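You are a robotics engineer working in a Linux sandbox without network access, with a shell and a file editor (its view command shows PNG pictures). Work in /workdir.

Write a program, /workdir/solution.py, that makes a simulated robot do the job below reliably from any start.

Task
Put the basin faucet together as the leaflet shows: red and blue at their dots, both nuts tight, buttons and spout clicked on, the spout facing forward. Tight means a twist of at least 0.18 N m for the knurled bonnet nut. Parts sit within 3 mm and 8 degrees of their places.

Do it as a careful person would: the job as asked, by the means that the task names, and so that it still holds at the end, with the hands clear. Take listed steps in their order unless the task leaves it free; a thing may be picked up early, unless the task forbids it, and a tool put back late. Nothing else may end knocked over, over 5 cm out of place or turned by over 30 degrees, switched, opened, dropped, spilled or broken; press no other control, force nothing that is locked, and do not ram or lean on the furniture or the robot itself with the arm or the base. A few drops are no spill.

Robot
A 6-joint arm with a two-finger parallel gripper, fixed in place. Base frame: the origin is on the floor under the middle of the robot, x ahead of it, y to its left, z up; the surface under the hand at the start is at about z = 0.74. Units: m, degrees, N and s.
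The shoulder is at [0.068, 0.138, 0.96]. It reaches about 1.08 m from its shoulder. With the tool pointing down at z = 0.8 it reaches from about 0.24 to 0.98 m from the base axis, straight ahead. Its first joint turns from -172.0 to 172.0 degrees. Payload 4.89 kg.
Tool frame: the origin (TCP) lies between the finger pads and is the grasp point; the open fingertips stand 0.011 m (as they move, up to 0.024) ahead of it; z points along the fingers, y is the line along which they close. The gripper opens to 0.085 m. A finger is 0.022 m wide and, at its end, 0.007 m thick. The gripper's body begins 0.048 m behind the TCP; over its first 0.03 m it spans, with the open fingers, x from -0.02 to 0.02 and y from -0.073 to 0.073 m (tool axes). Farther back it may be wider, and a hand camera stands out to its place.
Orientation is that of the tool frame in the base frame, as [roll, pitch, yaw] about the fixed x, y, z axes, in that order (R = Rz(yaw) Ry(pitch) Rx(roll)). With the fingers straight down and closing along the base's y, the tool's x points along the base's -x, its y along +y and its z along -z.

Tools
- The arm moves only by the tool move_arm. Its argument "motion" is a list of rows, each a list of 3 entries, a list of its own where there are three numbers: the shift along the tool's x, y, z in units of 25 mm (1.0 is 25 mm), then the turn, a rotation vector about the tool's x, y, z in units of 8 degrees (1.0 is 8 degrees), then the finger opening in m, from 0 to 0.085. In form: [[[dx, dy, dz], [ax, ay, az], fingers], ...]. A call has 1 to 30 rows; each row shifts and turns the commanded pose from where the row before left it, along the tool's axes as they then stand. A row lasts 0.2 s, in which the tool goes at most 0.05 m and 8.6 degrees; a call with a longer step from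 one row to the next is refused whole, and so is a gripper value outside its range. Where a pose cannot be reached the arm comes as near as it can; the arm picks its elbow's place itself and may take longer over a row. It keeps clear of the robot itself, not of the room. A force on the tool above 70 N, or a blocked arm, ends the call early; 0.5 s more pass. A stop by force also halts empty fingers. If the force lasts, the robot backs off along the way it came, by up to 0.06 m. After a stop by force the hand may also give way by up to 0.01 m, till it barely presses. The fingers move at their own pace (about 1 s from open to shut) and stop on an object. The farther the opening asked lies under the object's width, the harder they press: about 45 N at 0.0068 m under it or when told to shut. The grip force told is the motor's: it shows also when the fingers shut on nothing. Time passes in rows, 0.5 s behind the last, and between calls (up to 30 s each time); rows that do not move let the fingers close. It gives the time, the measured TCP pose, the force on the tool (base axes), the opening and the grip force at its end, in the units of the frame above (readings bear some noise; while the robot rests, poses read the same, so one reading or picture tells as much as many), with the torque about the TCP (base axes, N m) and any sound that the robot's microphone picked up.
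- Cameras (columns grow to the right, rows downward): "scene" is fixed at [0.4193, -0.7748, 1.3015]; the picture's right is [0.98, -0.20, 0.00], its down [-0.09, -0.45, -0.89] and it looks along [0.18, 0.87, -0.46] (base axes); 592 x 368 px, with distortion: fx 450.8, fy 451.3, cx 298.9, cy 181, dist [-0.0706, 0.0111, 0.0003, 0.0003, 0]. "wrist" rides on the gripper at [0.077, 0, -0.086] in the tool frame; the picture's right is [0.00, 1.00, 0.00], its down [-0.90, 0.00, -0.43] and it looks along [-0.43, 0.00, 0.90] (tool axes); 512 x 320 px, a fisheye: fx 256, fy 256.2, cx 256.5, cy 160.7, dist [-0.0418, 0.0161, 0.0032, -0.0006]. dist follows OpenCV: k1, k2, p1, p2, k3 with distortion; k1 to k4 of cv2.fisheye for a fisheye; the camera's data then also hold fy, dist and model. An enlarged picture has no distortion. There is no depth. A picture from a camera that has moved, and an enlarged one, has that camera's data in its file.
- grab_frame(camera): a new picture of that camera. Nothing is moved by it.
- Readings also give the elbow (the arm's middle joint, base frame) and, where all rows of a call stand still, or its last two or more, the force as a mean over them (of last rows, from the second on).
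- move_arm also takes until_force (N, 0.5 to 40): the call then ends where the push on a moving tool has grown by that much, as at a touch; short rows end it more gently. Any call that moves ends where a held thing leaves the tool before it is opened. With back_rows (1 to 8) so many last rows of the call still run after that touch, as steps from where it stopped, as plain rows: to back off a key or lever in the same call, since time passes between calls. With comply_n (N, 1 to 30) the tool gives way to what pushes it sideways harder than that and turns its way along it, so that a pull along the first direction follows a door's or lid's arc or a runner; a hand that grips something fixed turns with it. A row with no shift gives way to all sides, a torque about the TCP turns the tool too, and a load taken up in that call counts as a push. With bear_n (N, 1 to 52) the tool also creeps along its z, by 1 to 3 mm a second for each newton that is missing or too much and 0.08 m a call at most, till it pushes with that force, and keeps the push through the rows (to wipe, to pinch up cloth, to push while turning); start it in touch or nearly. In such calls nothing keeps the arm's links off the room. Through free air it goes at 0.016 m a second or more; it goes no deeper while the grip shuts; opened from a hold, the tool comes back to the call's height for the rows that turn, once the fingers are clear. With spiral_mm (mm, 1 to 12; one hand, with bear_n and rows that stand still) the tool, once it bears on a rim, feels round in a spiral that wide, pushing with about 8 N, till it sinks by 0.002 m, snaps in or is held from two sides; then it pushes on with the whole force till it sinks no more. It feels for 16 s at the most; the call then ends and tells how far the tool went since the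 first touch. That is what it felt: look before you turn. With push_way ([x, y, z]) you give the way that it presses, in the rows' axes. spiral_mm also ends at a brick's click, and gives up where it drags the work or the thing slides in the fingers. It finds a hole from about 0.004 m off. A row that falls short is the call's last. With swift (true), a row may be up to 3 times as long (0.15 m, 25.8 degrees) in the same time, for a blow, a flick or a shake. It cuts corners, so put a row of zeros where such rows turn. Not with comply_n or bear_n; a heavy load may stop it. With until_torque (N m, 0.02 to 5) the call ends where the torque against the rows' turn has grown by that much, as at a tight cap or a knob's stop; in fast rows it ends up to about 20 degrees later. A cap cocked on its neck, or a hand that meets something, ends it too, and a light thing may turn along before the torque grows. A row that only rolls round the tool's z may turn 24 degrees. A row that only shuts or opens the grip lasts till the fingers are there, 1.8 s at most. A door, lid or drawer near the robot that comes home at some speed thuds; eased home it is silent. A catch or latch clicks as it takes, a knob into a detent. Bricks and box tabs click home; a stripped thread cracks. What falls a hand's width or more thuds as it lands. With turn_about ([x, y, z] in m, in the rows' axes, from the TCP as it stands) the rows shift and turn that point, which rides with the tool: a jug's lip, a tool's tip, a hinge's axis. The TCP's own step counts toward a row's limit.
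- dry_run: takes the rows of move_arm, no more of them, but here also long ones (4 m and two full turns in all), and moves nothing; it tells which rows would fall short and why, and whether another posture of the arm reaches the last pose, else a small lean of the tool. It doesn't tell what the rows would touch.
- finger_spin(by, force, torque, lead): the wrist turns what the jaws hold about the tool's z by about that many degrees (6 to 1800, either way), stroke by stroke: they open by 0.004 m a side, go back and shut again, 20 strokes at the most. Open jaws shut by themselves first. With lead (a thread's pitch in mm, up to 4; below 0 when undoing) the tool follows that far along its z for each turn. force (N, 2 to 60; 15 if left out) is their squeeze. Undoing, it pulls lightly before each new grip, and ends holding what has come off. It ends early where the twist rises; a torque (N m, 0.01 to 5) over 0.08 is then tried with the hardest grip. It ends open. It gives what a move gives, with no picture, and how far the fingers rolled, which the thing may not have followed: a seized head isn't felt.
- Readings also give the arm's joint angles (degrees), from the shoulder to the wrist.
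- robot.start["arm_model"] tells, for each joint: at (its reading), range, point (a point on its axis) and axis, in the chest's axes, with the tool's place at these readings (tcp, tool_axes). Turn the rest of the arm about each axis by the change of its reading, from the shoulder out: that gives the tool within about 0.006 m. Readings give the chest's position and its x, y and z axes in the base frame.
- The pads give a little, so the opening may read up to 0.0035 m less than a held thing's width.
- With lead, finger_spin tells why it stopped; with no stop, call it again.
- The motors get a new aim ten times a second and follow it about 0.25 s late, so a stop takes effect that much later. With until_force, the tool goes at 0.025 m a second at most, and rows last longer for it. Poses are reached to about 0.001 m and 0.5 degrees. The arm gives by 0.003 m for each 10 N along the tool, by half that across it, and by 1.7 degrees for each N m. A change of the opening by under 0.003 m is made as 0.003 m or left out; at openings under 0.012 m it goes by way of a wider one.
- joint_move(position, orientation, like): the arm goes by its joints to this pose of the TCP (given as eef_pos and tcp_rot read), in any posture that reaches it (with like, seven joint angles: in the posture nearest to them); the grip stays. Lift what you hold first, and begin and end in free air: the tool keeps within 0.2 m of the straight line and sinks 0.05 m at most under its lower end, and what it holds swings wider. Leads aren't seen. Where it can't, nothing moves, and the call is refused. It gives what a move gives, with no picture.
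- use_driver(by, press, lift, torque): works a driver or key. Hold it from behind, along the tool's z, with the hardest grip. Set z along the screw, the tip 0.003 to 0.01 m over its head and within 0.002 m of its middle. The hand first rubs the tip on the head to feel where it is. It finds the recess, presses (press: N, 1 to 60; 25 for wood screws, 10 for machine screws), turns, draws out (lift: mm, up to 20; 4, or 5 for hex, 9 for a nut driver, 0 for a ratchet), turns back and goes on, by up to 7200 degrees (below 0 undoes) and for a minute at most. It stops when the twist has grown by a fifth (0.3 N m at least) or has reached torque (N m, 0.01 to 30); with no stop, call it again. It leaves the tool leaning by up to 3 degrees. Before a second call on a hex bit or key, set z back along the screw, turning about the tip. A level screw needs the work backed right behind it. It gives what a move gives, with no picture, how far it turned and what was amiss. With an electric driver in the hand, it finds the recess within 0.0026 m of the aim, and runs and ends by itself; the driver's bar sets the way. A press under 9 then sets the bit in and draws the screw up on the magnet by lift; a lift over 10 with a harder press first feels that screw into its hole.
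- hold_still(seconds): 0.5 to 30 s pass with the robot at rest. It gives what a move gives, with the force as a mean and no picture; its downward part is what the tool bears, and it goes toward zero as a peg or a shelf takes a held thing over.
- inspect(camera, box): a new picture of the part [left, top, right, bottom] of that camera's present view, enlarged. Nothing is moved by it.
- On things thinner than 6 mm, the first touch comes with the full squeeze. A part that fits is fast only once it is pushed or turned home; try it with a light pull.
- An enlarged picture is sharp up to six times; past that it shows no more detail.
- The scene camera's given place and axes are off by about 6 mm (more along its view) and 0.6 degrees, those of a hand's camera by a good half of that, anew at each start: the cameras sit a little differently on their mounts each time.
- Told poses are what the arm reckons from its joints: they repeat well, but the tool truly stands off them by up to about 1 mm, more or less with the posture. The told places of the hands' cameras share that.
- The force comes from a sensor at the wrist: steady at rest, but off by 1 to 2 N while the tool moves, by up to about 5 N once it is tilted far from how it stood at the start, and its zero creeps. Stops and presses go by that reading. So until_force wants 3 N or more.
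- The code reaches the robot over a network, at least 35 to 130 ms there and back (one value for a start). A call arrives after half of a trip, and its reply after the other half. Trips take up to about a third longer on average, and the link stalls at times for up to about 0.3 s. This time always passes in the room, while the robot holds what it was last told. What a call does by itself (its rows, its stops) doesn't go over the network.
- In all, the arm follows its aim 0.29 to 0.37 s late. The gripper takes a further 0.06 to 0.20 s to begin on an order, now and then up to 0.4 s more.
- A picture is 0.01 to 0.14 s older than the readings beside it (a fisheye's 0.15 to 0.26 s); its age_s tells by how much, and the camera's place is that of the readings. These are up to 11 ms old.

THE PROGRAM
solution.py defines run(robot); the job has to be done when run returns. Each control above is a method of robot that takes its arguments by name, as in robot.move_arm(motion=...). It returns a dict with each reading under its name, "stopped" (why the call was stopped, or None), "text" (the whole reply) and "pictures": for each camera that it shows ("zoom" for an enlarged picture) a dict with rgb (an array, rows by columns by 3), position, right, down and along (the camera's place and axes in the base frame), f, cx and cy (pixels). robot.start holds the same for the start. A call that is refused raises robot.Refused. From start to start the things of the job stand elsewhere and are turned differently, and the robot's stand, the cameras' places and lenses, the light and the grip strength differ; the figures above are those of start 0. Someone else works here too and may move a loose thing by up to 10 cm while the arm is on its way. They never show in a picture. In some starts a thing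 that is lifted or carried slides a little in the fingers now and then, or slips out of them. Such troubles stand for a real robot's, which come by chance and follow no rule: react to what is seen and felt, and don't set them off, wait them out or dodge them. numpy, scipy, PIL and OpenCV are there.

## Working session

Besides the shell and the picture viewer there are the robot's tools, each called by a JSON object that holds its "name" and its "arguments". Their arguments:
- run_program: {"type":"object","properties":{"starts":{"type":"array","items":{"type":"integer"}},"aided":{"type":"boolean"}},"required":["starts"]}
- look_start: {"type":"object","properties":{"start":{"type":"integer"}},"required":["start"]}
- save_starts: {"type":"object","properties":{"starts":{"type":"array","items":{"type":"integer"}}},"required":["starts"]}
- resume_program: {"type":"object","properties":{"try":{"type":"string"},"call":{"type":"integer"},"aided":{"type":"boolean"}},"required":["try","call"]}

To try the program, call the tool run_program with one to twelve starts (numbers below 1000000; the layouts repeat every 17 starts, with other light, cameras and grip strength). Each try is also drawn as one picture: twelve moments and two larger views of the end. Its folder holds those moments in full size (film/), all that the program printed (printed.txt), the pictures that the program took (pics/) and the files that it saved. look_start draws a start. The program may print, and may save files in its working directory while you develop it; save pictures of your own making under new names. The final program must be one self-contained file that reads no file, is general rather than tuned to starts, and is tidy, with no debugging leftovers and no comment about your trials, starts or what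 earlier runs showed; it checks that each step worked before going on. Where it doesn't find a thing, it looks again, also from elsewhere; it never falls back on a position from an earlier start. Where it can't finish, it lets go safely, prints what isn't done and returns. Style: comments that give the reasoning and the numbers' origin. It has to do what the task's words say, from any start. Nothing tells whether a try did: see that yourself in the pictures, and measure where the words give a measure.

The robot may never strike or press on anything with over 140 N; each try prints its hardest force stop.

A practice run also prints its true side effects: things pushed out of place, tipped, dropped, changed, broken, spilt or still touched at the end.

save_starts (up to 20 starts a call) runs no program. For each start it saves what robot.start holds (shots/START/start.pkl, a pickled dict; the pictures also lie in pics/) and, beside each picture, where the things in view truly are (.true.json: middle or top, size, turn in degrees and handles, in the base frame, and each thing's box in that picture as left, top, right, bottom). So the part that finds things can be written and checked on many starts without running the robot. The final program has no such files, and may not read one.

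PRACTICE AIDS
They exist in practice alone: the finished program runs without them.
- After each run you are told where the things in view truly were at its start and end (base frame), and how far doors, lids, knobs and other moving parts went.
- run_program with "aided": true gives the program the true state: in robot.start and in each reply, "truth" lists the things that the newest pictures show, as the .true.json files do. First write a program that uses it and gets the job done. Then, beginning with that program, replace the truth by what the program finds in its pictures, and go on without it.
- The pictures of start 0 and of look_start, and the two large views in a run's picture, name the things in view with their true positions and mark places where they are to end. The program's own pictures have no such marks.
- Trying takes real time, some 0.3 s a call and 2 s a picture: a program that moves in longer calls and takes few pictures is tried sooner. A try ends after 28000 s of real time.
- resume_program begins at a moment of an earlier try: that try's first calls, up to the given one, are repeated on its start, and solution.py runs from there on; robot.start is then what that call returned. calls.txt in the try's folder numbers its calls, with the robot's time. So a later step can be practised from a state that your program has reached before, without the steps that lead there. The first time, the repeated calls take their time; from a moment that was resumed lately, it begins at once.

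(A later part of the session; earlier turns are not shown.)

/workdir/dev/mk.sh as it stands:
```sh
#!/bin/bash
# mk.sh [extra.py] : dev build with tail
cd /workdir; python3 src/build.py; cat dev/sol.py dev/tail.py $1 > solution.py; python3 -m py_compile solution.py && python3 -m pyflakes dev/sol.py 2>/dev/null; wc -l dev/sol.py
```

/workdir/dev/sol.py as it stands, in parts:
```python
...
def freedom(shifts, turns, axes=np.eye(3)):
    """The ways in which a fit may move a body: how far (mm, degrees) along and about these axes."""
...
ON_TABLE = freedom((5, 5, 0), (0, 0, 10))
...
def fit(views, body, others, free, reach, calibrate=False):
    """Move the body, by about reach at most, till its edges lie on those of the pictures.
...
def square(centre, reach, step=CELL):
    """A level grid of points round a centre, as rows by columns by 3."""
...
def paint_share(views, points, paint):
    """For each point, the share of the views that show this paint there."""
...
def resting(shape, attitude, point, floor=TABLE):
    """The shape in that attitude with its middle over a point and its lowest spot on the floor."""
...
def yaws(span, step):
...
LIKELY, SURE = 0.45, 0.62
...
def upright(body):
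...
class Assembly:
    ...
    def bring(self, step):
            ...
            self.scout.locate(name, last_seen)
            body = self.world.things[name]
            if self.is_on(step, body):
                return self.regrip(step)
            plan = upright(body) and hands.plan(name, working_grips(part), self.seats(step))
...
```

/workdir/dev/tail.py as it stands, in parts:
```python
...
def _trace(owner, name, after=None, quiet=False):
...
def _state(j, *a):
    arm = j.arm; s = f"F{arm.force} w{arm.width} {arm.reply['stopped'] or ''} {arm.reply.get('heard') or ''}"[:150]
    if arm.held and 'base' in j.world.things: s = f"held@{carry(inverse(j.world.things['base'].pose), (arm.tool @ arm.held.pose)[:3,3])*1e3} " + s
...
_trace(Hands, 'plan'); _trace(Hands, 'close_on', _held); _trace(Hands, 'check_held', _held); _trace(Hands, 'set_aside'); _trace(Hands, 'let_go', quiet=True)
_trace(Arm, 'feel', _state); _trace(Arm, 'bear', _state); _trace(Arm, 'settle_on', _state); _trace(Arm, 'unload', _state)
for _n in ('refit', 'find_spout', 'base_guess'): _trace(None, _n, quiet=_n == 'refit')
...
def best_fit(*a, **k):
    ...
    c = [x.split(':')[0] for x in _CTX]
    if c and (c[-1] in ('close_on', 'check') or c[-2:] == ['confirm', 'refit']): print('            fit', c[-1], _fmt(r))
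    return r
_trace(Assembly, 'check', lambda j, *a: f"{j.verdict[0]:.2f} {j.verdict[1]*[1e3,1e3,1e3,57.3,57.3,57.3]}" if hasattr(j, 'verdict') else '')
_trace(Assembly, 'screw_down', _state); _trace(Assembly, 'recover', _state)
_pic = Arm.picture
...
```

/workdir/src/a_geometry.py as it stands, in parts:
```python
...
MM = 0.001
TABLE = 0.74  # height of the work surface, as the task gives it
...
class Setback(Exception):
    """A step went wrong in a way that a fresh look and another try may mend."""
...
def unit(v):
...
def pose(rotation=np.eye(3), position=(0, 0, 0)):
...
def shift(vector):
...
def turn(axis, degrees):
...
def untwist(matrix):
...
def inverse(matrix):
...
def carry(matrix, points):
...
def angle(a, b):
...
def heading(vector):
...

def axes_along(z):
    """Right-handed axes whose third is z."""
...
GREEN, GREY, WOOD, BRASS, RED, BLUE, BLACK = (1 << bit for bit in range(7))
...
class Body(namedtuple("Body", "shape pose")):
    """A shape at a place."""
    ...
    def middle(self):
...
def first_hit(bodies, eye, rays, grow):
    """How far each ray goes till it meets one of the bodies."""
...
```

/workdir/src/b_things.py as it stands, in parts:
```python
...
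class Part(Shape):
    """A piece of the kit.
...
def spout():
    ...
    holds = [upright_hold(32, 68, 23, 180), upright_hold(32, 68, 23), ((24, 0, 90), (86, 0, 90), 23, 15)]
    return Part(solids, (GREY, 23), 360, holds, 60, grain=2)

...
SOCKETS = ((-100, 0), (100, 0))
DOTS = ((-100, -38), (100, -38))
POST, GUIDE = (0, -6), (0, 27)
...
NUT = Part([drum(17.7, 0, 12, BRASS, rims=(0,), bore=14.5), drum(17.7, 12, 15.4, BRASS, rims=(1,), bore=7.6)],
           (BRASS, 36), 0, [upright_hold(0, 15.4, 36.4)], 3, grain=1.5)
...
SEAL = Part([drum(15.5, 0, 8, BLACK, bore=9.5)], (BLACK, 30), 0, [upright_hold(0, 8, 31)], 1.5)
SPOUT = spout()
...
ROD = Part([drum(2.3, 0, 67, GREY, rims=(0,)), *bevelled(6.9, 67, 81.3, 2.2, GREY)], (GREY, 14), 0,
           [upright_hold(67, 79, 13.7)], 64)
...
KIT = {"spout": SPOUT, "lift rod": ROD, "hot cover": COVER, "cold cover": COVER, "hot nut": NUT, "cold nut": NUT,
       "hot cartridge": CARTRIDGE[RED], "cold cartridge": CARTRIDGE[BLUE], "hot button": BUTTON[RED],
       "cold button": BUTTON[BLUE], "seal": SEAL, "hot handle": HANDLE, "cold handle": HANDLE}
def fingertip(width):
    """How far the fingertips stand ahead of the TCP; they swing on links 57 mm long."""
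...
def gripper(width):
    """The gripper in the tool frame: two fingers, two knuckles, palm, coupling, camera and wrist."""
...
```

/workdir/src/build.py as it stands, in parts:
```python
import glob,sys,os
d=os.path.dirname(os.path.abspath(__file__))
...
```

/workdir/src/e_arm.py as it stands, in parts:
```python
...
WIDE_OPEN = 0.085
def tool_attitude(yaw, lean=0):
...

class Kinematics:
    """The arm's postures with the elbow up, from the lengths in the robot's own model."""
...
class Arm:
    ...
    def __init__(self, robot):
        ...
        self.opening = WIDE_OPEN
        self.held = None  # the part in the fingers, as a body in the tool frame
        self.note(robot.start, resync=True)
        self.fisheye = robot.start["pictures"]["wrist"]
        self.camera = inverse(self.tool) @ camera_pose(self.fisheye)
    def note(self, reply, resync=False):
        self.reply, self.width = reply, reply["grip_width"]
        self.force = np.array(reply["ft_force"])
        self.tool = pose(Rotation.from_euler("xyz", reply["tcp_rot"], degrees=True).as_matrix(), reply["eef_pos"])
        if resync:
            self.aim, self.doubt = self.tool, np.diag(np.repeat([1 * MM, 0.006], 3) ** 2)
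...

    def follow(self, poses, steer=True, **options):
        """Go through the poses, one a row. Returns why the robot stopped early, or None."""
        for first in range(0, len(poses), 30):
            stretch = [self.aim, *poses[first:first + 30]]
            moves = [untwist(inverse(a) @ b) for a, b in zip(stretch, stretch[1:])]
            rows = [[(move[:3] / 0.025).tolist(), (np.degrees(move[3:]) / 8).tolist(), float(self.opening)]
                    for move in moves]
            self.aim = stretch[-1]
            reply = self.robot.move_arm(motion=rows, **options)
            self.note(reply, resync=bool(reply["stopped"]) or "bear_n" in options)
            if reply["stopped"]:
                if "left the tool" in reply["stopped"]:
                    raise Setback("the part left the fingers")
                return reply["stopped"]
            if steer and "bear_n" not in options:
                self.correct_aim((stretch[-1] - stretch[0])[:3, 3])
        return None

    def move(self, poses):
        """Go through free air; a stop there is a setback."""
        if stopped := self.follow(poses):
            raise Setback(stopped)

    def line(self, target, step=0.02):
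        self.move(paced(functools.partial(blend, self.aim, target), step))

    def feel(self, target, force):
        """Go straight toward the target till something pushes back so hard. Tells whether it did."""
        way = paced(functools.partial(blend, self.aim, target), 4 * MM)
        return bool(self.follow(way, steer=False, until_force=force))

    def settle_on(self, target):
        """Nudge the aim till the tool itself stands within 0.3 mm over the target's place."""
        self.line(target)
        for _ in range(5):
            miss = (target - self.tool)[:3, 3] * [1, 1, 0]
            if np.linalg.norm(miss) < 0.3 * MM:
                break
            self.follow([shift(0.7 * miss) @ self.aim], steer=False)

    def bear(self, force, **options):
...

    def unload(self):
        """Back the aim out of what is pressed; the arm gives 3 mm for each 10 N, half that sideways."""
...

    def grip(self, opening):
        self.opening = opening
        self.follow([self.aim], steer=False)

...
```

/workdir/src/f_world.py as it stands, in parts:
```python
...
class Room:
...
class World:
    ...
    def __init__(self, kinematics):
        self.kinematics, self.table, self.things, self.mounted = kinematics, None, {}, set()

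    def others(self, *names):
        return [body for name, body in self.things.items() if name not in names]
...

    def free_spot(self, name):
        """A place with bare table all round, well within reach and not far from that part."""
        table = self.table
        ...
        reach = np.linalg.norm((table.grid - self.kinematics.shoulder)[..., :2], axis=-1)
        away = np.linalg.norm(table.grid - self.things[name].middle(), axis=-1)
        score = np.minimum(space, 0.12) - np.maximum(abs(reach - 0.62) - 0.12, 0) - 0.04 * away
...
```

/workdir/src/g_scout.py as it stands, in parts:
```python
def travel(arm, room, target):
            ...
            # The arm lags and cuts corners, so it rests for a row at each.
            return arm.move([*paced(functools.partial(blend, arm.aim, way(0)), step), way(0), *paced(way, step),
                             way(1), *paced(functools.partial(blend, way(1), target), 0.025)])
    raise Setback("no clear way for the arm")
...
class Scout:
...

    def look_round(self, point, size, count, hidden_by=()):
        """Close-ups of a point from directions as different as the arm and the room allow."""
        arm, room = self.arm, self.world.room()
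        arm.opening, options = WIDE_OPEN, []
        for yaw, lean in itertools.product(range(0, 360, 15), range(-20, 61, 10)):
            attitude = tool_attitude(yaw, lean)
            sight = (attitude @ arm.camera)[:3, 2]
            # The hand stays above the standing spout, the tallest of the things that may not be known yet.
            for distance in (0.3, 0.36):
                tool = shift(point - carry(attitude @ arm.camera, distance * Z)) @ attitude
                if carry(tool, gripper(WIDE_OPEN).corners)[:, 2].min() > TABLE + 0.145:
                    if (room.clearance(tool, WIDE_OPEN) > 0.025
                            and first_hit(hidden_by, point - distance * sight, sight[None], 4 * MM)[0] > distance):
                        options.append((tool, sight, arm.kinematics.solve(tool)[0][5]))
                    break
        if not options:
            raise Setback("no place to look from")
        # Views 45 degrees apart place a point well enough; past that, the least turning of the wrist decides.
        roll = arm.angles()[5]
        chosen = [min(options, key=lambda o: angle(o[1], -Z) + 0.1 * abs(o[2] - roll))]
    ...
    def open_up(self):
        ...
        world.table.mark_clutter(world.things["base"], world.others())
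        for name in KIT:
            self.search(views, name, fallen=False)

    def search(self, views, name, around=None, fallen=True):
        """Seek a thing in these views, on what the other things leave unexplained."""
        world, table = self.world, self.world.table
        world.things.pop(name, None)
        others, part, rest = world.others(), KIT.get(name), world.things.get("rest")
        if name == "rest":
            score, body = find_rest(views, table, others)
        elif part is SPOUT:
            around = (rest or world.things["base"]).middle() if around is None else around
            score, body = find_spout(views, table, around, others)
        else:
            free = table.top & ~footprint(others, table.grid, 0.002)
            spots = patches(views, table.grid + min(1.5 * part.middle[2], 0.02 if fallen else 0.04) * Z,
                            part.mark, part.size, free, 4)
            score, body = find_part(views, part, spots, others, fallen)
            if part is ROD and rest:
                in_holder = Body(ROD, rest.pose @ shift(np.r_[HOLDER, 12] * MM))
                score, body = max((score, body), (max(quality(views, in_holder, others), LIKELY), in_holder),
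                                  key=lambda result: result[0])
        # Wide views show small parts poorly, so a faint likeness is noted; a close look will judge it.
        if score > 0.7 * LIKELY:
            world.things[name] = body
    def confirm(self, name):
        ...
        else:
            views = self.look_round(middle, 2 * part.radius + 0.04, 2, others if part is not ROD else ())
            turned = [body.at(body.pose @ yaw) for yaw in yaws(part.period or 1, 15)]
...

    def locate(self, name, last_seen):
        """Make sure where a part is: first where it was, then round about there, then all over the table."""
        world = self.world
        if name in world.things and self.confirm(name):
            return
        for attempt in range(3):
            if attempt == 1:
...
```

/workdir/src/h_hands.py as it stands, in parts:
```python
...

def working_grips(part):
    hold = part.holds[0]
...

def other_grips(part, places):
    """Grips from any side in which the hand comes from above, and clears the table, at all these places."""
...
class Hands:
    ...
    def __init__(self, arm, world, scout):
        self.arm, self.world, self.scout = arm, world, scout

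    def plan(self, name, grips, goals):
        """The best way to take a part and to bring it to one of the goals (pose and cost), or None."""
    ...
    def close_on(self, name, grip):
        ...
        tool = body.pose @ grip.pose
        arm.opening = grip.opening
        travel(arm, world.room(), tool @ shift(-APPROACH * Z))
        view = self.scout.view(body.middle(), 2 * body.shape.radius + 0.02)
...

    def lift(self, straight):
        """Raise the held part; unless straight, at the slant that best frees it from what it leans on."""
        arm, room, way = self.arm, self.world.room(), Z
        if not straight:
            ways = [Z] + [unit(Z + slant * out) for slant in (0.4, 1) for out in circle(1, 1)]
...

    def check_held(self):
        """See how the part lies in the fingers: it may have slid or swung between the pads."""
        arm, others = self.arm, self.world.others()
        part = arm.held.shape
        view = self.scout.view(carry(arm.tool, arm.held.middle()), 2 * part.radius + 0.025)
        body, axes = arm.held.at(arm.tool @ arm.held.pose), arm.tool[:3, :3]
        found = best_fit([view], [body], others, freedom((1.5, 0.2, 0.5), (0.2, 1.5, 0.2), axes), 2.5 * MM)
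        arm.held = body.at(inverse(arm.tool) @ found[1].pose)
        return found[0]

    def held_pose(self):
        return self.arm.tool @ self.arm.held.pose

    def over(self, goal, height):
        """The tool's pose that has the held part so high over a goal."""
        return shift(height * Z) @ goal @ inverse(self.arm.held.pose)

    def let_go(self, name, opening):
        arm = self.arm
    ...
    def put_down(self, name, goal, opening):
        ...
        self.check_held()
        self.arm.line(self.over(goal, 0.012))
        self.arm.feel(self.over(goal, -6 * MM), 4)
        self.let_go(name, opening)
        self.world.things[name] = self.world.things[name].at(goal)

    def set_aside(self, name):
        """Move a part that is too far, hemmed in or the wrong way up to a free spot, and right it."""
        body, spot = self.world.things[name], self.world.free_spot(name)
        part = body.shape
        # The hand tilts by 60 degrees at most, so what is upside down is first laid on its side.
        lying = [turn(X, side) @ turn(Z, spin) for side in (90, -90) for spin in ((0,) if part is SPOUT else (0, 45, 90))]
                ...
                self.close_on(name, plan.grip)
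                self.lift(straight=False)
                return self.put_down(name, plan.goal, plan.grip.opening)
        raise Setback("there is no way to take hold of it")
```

```bash
cd /workdir; cp -r src src_v1; python3 - <<'E'
import re
def sub(f, a, b, n=1):
    s=open(f).read(); assert s.count(a)>=1, (f,a); open(f,'w').write(s.replace(a,b) if n==0 else s.replace(a,b,n))
f='src/e_arm.py'
sub(f,'''        self.held = None  # the part in the fingers, as a body in the tool frame
''','''        self.held = None  # the part in the fingers, as a body in the tool frame
        self.clicked = False  # whether a click has been heard since this was last cleared
''')
sub(f,'''        self.force = np.array(reply["ft_force"])
''','''        self.force = np.array(reply["ft_force"])
        self.clicked |= any(word in str(reply.get("heard")) for word in ("snap", "click"))
''')
s=open(f).read()
a=s.index('    def follow('); b=s.index('    def unload(')
s=s[:a]+'''    def follow(self, poses, steer=True, **options):
        """Go through the poses, one a row. Returns why the robot stopped early, or None."""
        while poses:
            stretch = [self.aim, *poses[:30]]
            moves = [untwist(inverse(a) @ b) for a, b in zip(stretch, stretch[1:])]
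            rows = [[(move[:3] / 0.025).tolist(), (np.degrees(move[3:]) / 8).tolist(), float(self.opening)]
                    for move in moves]
            self.aim = stretch[-1]
            reply = self.robot.move_arm(motion=rows, **options)
            self.note(reply, resync=bool(reply["stopped"]) or "bear_n" in options)
            if not reply["stopped"]:
                poses = poses[30:]
                if steer and "bear_n" not in options:
                    self.correct_aim((stretch[-1] - stretch[0])[:3, 3])
            elif "left the tool" not in reply["stopped"]:
                return reply["stopped"]
            elif self.held:
                self.held = None
                raise Setback("it slipped out of the fingers")
            else:
                # Fingers that have only pushed a part are told of its leaving too; they go on.
                nearest = np.argmin([abs(place - self.aim).sum() for place in poses[:30]])
                poses = straight(self.aim, poses[nearest], 4 * MM) + poses[nearest + 1:]
        return None

    def move(self, poses):
        """Go through free air; a stop there is a setback."""
        if stopped := self.follow(poses):
            raise Setback(stopped)

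    def feel(self, target, force, step=4 * MM):
        """Go straight toward the target till something pushes back so hard. Tells whether it did.

        The stop comes a row and a half late, which adds 5 N for each mm of step.
        """
        return bool(self.follow(straight(self.aim, target, step), steer=False, until_force=force))

    def bear(self, force, **options):
        """Push straight down with that force for two seconds."""
        self.follow([self.aim] * 10, bear_n=force, push_way=(-self.aim[2, :3]).tolist(), **options)

'''+s[b:]
s=s.replace('''class Kinematics:''','''def straight(start, end, step):
    return paced(functools.partial(blend, start, end), step)


class Kinematics:''')
s=s.replace('''    def grip(self, opening):
        self.opening = opening
''','''    def fingertips(self):
        return carry(self.tool, fingertip(self.width) * Z)

    def grip(self, opening):
        self.opening = opening
''')
open(f,'w').write(s)

f='src/g_scout.py'
sub(f,'''            return arm.move([*paced(functools.partial(blend, arm.aim, way(0)), step), way(0), *paced(way, step),
                             way(1), *paced(functools.partial(blend, way(1), target), 0.025)])''',
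'''            return arm.move([*straight(arm.aim, way(0), step), way(0), *paced(way, step), way(1),
                             *straight(way(1), target, 0.025)])''')
s=open(f).read()
a=s.index('    def look_round('); b=s.index('        # Views 45 degrees apart')
s=s[:a]+'''    def look_round(self, point, size, count, hidden_by=()):
        """Close-ups of a point from directions as different as the arm and the room allow."""
        arm, room = self.arm, self.world.room()
        arm.opening, options = WIDE_OPEN, []
        for yaw, lean in itertools.product(range(0, 360, 15), range(-20, 61, 10)):
            attitude = tool_attitude(yaw, lean)
            # The hand stays above the standing spout, the tallest of the things that may not be known yet.
            for distance in (0.3, 0.36):
                tool = shift(point - carry(attitude @ arm.camera, distance * Z)) @ attitude
                if carry(tool, gripper(WIDE_OPEN).corners)[:, 2].min() > TABLE + 0.145:
                    if room.clearance(tool, WIDE_OPEN) > 0.025:
                        options.append((tool, (tool @ arm.camera)[:3, 2], arm.kinematics.solve(tool)[0][5]))
                    break
        if not options:
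            raise Setback("there is no place to look from")
        # What stands within 0.02 m of the point is its seat, which hides a part only partly.
        options = [o for o in options
                   if first_hit(hidden_by, point - 0.3 * o[1], o[1][None], 4 * MM)[0] > 0.28] or options
'''+s[b:]
s=s.replace('''2 * part.radius + 0.04, 2, others if part is not ROD else ())''','''2 * part.radius + 0.04, 2, others)''')
s=s.replace('''        for name in KIT:
            self.search(views, name, fallen=False)
''','''        for name in KIT:
            self.search(views, name, fallen=False)
        self.gauge()

    def gauge(self):
        """Place the base and the camera exactly, from where the hand will work on the sockets.

        The arm misjudges its pose by up to 1 mm, differently in each posture. With
        only the wrist rolling between the pictures that error stays what it will be
        at work, and the camera's own error goes round with it and can be told apart.
        """
        arm, world, views = self.arm, self.world, []
        base, room, turns = world.things["base"], world.room(), [-135, -45, 45, 135]
        for socket in SOCKETS:
            mouth = carry(base.pose, np.r_[socket, 54] * MM)
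            for yaw in np.add(turns, arm.kinematics.polar(mouth)[1]):
                tool = shift(mouth + 0.06 * Z) @ tool_attitude(yaw)
                if room.clearance(tool, WIDE_OPEN) > 0.02:
                    travel(arm, room, tool)
                    views.append(self.view(mouth, 0.08))
            turns.reverse()
        if len(views) > 4:
            world.things["base"] = fit(views, base, world.others("base"), ON_TABLE, 2 * MM, calibrate=True)
''')
open(f,'w').write(s)

f='src/h_hands.py'
s=open(f).read()
a=s.index('def working_grips('); b=s.index('def other_grips(')
s=s[:a]+'''def from_above(fingertips, width, step, openings):
    """Grips along a part's axis, all round it in steps of so many degrees."""
    return [Grip(shift((fingertips + fingertip(width)) * Z) @ tool_attitude(spin), width, opening, cost, True)
            for opening, cost in openings for spin in range(0, 360, step)]


def working_grips(part):
    hold = part.holds[0]
    return from_above(part.fingertips, hold.width, hold.step, openings(hold.width))


'''+s[b:]
a=s.index('    def check_held('); b=s.index('    def held_pose(')
s=s[:a]+'''    def check_held(self):
        """See how the part lies in the fingers: it may have slid or swung between the pads."""
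        arm, others = self.arm, self.world.others()
        body, axes = arm.held.at(self.held_pose()), arm.tool[:3, :3]
        views = [self.scout.view(body.middle(), 2 * body.shape.radius + 0.025)]
        score, seen = best_fit(views, [body], others, freedom((1.5, 0.2, 0.5), (0.2, 1.5, 0.2), axes), 2.5 * MM)
        pads = carry(arm.tool, (fingertip(arm.width) - 6 * MM) * Z)
        sinking = unit(axes[2, 1] * axes[:, 1] - Z)
        guesses = [body.at(shift(pads + slid * MM * sinking) @ turn(axes[:, 1], swung) @ shift(-pads) @ body.pose)
                   for slid in (0, 3, 6, 10) for swung in (0, -7, 7, -16, 16)]
        # One picture tells depth poorly, so a slide is believed only where it fits clearly better.
        slid_score, slid = best_fit(views, guesses, others, freedom((3, 0.2, 3), (0.2, 6, 0.2), axes), 3 * MM)
        if max(score, slid_score) < 0.6 * LIKELY:
            raise Setback("it can't be made out in the fingers")
        arm.held = body.at(inverse(arm.tool) @ (slid if slid_score > score + 0.03 else seen).pose)

'''+s[b:]
s=s.replace('''        self.arm.line(self.over(goal, 0.012))
        self.arm.feel(self.over(goal, -6 * MM), 4)
''','''        self.arm.move(straight(self.arm.aim, self.over(goal, 0.015), 0.01))
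        self.arm.feel(self.over(goal, -6 * MM), 4, 2 * MM)
''')
open(f,'w').write(s)

f='src/b_things.py'
sub(f,"return Part(solids, (GREY, 23), 360, holds, 60, grain=2)","return Part(solids, (GREY, 23), 360, holds, 36, grain=2)")
E
cat > src/i_job.py <<'E'


# ------------------------------------------------------------------ the job

# Heights of a part's foot over the table, in mm: clear of all that stands at its
# seat, past the last ledge on which it can catch on its way down, and home.
Heights = namedtuple("Heights", "clear entered home")
Step = namedtuple("Step", "name place heights finish")

# Push fits take 45 N at most, and 52 N is all that the arm can bear on them with.
PUSHES = (26, 38, 46, 52, 52)


class Assembly:
    """The leaflet's steps: each is tried till a look at the result bears it out."""

    def __init__(self, robot):
        self.arm = Arm(robot)
        self.world = World(self.arm.kinematics)
        self.scout = Scout(self.arm, self.world)
        self.hands = Hands(self.arm, self.world, self.scout)

    def steps(self):
        base = self.world.things["base"]
        views = self.scout.look_round(carry(base.pose, np.r_[0, DOTS[0][1], 21] * MM), 0.26, 2)
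        dots = [square(carry(base.pose, np.r_[dot, 21] * MM), 3 * MM, MM) for dot in DOTS]
        redness = [paint_share(views, dot, RED).mean() - paint_share(views, dot, BLUE).mean() for dot in dots]
        if abs(redness[0] - redness[1]) < 0.2:
            raise Setback("the red and the blue dot are not to be seen")
        valves = dict(zip(("hot", "cold"), SOCKETS if redness[0] > redness[1] else SOCKETS[::-1]))
        layers = (("cartridge", Heights(66, 48, 34), self.push_home),
                  ("nut", Heights(104, 52.5, 44.4), self.screw_down),
                  ("cover", Heights(104, 32.5, 30), self.leave),
                  ("handle", Heights(104, 75.5, 72.8), self.leave),
                  ("button", Heights(106, 93, 90), self.click_on))
        return [*(Step(f"{side} {kind}", socket, heights, finish)
                  for kind, heights, finish in layers for side, socket in valves.items()),
                Step("seal", POST, Heights(72, 62, 35), self.push_over),
                Step("spout", POST, Heights(72, 50, 42.3), self.swing_and_click),
                Step("lift rod", GUIDE, Heights(66, 38, 32), self.leave)]

    def seat(self, step):
        """The part's pose at home. The spout's x, and so its nozzle, points to the base's front."""
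        return self.world.things["base"].pose @ shift(np.r_[step.place, step.heights.home] * MM) @ turn(Z, -90)

    def seats(self, step):
        """The poses at which the part may be put on, each with a cost."""
        part = KIT[step.name]
        if part is SPOUT:
            # It swivels till it clicks, so it may go on askew if the hand needs the room beside a valve.
            return [(self.seat(step) @ turn(Z, yaw), abs(yaw) / 300) for yaw in range(-50, 51, 10)]
        return [(self.seat(step) @ yaw, 0) for yaw in yaws(360, part.period or 30)]

    def is_on(self, step):
        """Whether the part has been put on its seat, home or not."""
        place = self.world.things[step.name].pose
        return (np.linalg.norm((place - self.seat(step))[:2, 3]) < 5 * MM and place[2, 2] > 0.9
                and height_of(place) < step.heights.clear - 6)

    def bring(self, step):
        """Put the part on its seat from wherever it lies, and keep hold of it."""
        name, part, hands = step.name, KIT[step.name], self.hands
        # What lies upside down and far away has to be set aside three times.
        for _ in range(4):
            self.scout.locate(name)
            if self.is_on(step):
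                return
            body = self.world.things[name]
            plan = upright(body) and hands.plan(name, working_grips(part), self.seats(step))
            if not plan and part in (SPOUT, ROD):
                plan = hands.plan(name, other_grips(part, [body.pose, self.seat(step)]), self.seats(step))
            if plan:
                hands.close_on(name, plan.grip)
                hands.lift(plumb=plan.grip.working and part is not SPOUT)
                hands.hover(plan.goal, (step.heights.clear - step.heights.home) * MM)
                self.arm.clicked = False
                return self.work_down(step)
            hands.set_aside(name)
        raise Setback("it could not be brought into a good grip")

    def work_down(self, step):
        """Lower the held part; where it catches, feel round for the way in and twist it a little."""
        arm, hands = self.arm, self.hands
        # A squeezed seal's hole is too narrow for the post, so it is only laid on the post's tip.
        lowest = 60 if arm.held.shape is SEAL else step.heights.home - 2
        for wiggle in (0, 0, 3, -6, 9, -12):
            arm.feel(shift((lowest - height_of(hands.held_pose())) * MM * Z) @ arm.aim, 4, 2 * MM)
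            if height_of(hands.held_pose()) < step.heights.entered:
                return
            foot = hands.held_pose()[:3, 3]
            arm.feel(shift(foot) @ turn(Z, wiggle) @ shift(-foot) @ arm.aim, 15)
            arm.bear(10, spiral_mm=3)
            arm.unload()
        raise Setback("it does not go on")

    def hold(self, step):
        """Have the part, which is on its seat, in the working grip and as far down as it goes freely."""
        arm, hands = self.arm, self.hands
        if arm.held and hands.grip.working:
            return
        if arm.held:
            hands.let_go(step.name)
            if not (self.scout.confirm(step.name) and self.is_on(step)):
                raise Setback("it did not stay on its seat")
        body = self.world.things[step.name]
        plan = hands.plan(step.name, working_grips(body.shape), [(body.pose, 0)])
        if not plan:
            raise Setback("there is no room to take hold of it")
        hands.close_on(step.name, plan.grip)
        self.work_down(step)

    def press(self, done):
        """Bear down ever harder till it is done, and once more to be sure."""
        for force in PUSHES:
            self.arm.bear(force)
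            if done():
                break
        self.arm.bear(force)
        self.arm.unload()

    def tamp(self, step, top, width, done):
        """Press on the part's top with the empty fingertips, which stand width apart."""
        arm, world = self.arm, self.world
        world.things[step.name] = Body(KIT[step.name], self.seat(step))
        # The fingers pass closer to the post than a plan allows, so they are planned for a little wider.
        grips = from_above(top * MM, width + 3 * MM, 15, [(width + 3 * MM, 0)])
        plan = self.hands.plan(step.name, grips, [(self.seat(step), 0)])
        if not plan:
            raise Setback("there is no room to press on it")
        tool = self.seat(step) @ plan.grip.pose
        travel(arm, world.room(), shift(APPROACH * Z) @ tool)
        arm.grip(width)
        arm.feel(shift(-2 * MM * Z) @ tool, 5, 3 * MM)
        self.press(done)
        self.hands.withdraw()

    # The ways to finish a step. Each begins with the part on its seat.

    def leave(self, step):
        """Covers, handles and the rod just rest in their places."""
        if not self.arm.held:
            self.hold(step)
        self.hands.let_go(step.name)

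    def push_home(self, step):
        """The pads slip at some 20 N; the fingertips then push on the cartridge's neck, 37 mm over its foot."""
        self.hold(step)
        self.press(lambda: height_of(self.arm.fingertips()) < step.heights.home + 38.5)
        self.hands.let_go(step.name, self.seat(step)[2, 3])

    def screw_down(self, step):
        """0.25 N m leaves a good margin over the 0.18 asked for. The thread has three turns of 1.75 mm."""
        arm = self.arm
        self.hold(step)
        self.world.things[step.name], arm.held = Body(NUT, self.seat(step)), None
        for _ in range(4):
            arm.note(arm.robot.finger_spin(by=1080, force=15, torque=0.25, lead=1.75), resync=True)
            if stopped := arm.reply["stopped"]:
                break
        arm.opening = arm.width
        self.hands.withdraw()
        if "rose to the torque" not in str(stopped):
            raise Setback("it does not get tight")

    def click_on(self, step):
        if self.arm.held:
            self.hands.let_go(step.name)
        self.tamp(step, 10.8, 0, lambda: self.arm.clicked)

    def push_over(self, step):
        """The seal rounds out as the fingers ease off; they then straddle the post and push it down."""
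        arm = self.arm
        if arm.held:
            arm.grip(0.0275)
            self.hands.let_go(step.name)
        self.tamp(step, 8, 0.021, lambda: height_of(arm.fingertips()) < step.heights.home + 9)

    def swing_and_click(self, step):
        """Once it has clicked the spout no longer swivels, so it is turned to the front first."""
        arm, hands, seat = self.arm, self.hands, self.seat(step)
        self.hold(step)
        foot = hands.held_pose()[:3, 3]
        skew = skew_of(hands.held_pose(), seat, 360)
        arm.follow(paced(lambda share: shift(foot) @ turn(Z, -share * skew) @ shift(-foot) @ arm.aim, 4 * MM),
                   steer=False, until_force=15)
        self.press(lambda: arm.clicked)
        hands.let_go(step.name, seat[2, 3])

    def sits(self, step, views):
        """Whether the pictures show the part home, with a margin to the task's 3 mm and 8 degrees."""
        world, seat = self.world, self.seat(step)
        body, part = world.things[step.name], KIT[step.name]
        skew = skew_of(body.pose, seat, part.period)
        guesses = [body, *(body.at(shift(high * MM * Z) @ seat @ turn(Z, skew)) for high in (0, 2, 5, 9))]
        score, body = best_fit(views, guesses, world.others(step.name), freedom((1, 1, 3), (3, 3, 10)), 3 * MM)
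        world.things[step.name] = body
        off = (body.pose - seat)[:3, 3]
        # A part that has not clicked stands 2 mm too high.
        return (score > 0.7 * LIKELY and np.linalg.norm(off) < 2.5 * MM and off[2] < 1.5 * MM
                and angle(body.pose[:3, 2], Z) < 6 and abs(skew_of(body.pose, seat, part.period)) < 6)

    def check(self, step):
        part = KIT[step.name]
        views = self.scout.look_round(carry(self.seat(step), part.middle), 2 * part.radius + 0.03, 3,
                                      self.world.others(step.name))
        if not self.sits(step, views):
            raise Setback("it does not sit right")

    def mount(self, step):
        for _ in range(6):
            try:
                self.hands.clear(step.name)
                self.bring(step)
                step.finish(step)
                self.check(step)
                self.world.mounted.add(step.name)
                return print(f"The {step.name} is on.")
            except Setback as setback:
                print(f"The {step.name}: {setback}.")
                self.world.last_seen[step.name] = self.arm.fingertips()
        self.hands.clear(step.name)
        raise Setback(f"the {step.name} could not be put on")

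    def work(self):
        self.scout.open_up()
        for step in self.steps():
            self.mount(step)


def run(robot):
    assembly = Assembly(robot)
    try:
        assembly.work()
    except (Setback, robot.Refused) as trouble:
        print(f"Stopped: {trouble}. Not done:", ", ".join(name for name in KIT if name not in assembly.world.mounted))
E
python3 - <<'E'
def sub(f, a, b, n=1):
    s=open(f).read(); assert s.count(a)>=1, (f,a); open(f,'w').write(s.replace(a,b) if n==0 else s.replace(a,b,n))
f='/workdir/src/a_geometry.py'
sub(f,'''def axes_along(z):''','''def skew_of(place, seat, period):
    """By how many degrees a pose is turned about z from a seat, for a thing that repeats with that period."""
    return period and (heading(place[:3, 0]) - heading(seat[:3, 0]) + period / 2) % period - period / 2


def height_of(place):
    """How many mm a point or a pose lies over the table."""
    return ((place[2, 3] if place.ndim == 2 else place[2]) - TABLE) / MM


def axes_along(z):''')
f='/workdir/src/f_world.py'
sub(f,'''        self.kinematics, self.table, self.things, self.mounted = kinematics, None, {}, set()
''','''        self.kinematics, self.table, self.things, self.mounted = kinematics, None, {}, set()
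        self.last_seen = {}  # where to begin the search for a lost part
''')
sub(f,'''    def free_spot(self, name):
        """A place with bare table all round, well within reach and not far from that part."""''','''    def free_spot(self, name, near):
        """A place for a part with bare table all round, well within reach and not far from near."""''')
sub(f,"table.grid - self.things[name].middle()","table.grid - near")
f='/workdir/src/g_scout.py'
sub(f,'''    def locate(self, name, last_seen):''','''    def locate(self, name):''')
sub(f,'''        if name in world.things and self.confirm(name):
            return
        for attempt''','''        if name in world.things:
            world.last_seen[name] = world.things[name].middle()
            if self.confirm(name):
                return
        last_seen = world.last_seen.get(name, world.things["base"].middle())
        for attempt''')
f='/workdir/src/h_hands.py'
sub(f,'''        self.arm, self.world, self.scout = arm, world, scout
''','''        self.arm, self.world, self.scout = arm, world, scout
        self.grip = None  # the last one taken
''')
sub(f,'''        arm.opening = grip.opening
        travel''','''        self.grip, arm.opening = grip, grip.opening
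        travel''')
sub(f,'''    def lift(self, straight):
        """Raise the held part; unless straight, at''','''    def lift(self, plumb):
        """Raise the held part; unless plumb, at''')
sub(f,"        if not straight:","        if not plumb:")
s=open(f).read()
a=s.index('    def let_go('); b=s.index('    def set_aside(')
s=s[:a]+'''    def hover(self, goal, height):
        """Carry the held part to so high over a goal, and set it right there by a look."""
        travel(self.arm, self.world.room(), self.over(goal, height))
        self.check_held()
        self.arm.move(straight(self.arm.aim, self.over(goal, height), 0.01))

    def let_go(self, name, level=None):
        """Open and withdraw. level is the height of the part's foot, if a push has made it slide in the pads."""
        arm, place = self.arm, self.held_pose()
        place[2, 3] = level or place[2, 3]
        self.world.things[name], arm.held = arm.held.at(place), None
        arm.grip(self.grip.opening)
        self.withdraw()

    def withdraw(self):
        self.arm.feel(self.arm.aim @ shift(-APPROACH * Z), 12)

    def put_down(self, name, goal):
        """Set the held part on the table, by feel."""
        self.arm.feel(self.over(goal, -6 * MM), 4, 2 * MM)
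        self.let_go(name)
        self.world.things[name] = self.world.things[name].at(goal)

    def clear(self, name):
        """After a setback, get the hand empty and clear; a part that is still in it goes back to the table."""
        arm = self.arm
        if arm.held:
            arm.unload()
            self.lift(plumb=True)
            place = self.held_pose()
            goal = resting(arm.held.shape, pose(place[:3, :3]), self.world.free_spot(name, place[:3, 3])).pose
            travel(arm, self.world.room(), self.over(goal, 0.03))
            self.put_down(name, goal)
        elif arm.opening < WIDE_OPEN:
            arm.unload()
            arm.grip(max(arm.width, self.grip.opening))
            self.withdraw()

'''+s[b:]
s=s.replace('''        body, spot = self.world.things[name], self.world.free_spot(name)
        part = body.shape
''','''        body = self.world.things[name]
        part, spot = body.shape, self.world.free_spot(name, body.middle())
''')
s=s.replace('''                self.lift(straight=False)
                return self.put_down(name, plan.goal, plan.grip.opening)''','''                self.lift(plumb=False)
                self.hover(plan.goal, 0.025)
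                return self.put_down(name, plan.goal)''')
open(f,'w').write(s)

f='/workdir/dev/tail.py'
sub(f,"_trace(Arm, 'settle_on', _state); ","")
sub(f,'''_trace(Assembly, 'check', lambda j, *a: f"{j.verdict[0]:.2f} {j.verdict[1]*[1e3,1e3,1e3,57.3,57.3,57.3]}" if hasattr(j, 'verdict') else '')
_trace(Assembly, 'screw_down', _state); _trace(Assembly, 'recover', _state)''','''_trace(Assembly, 'sits', lambda j, s, st, v: f"{untwist(inverse(j.seat(st)) @ j.world.things[st.name].pose)*[1e3,1e3,1e3,57.3,57.3,57.3]}")
_trace(Assembly, 'screw_down', _state); _trace(Hands, 'clear', quiet=True)
_trace(Scout, 'gauge', lambda j, *a: f"{untwist(j.world.things['base'].pose)[[0,1,5]]*[1e3,1e3,57.3]} mount {untwist(j.scout.lens.mount)*1e3}")''')
sub(f,"c[-1] in ('close_on', 'check')","c[-1] in ('close_on', 'sits', 'check_held')")
sub(f,'''s = f"F{arm.force} w{arm.width} {arm.reply['stopped'] or ''} {arm.reply.get('heard') or ''}"[:150]''','''s = f"F{arm.force} w{arm.width} g{arm.reply['finger_force']} {'CLICKED' * arm.clicked} {(arm.reply['stopped'] or '')[8:50]}"''')
E
dev/mk.sh
```

```text
1814 dev/sol.py
```

```bash
cd /workdir; python3 - <<'E'
f='src/i_job.py'
s=open(f).read()
s=s.replace('''                self.arm.clicked = False
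                return self.work_down(step)''','''                return self.work_down(step)''')
s=s.replace('''            try:
                self.hands.clear(step.name)
''','''            self.arm.clicked = False
            try:
                self.hands.clear(step.name)
''')
open(f,'w').write(s)
E
dev/mk.sh
```

```text
1814 dev/sol.py
```

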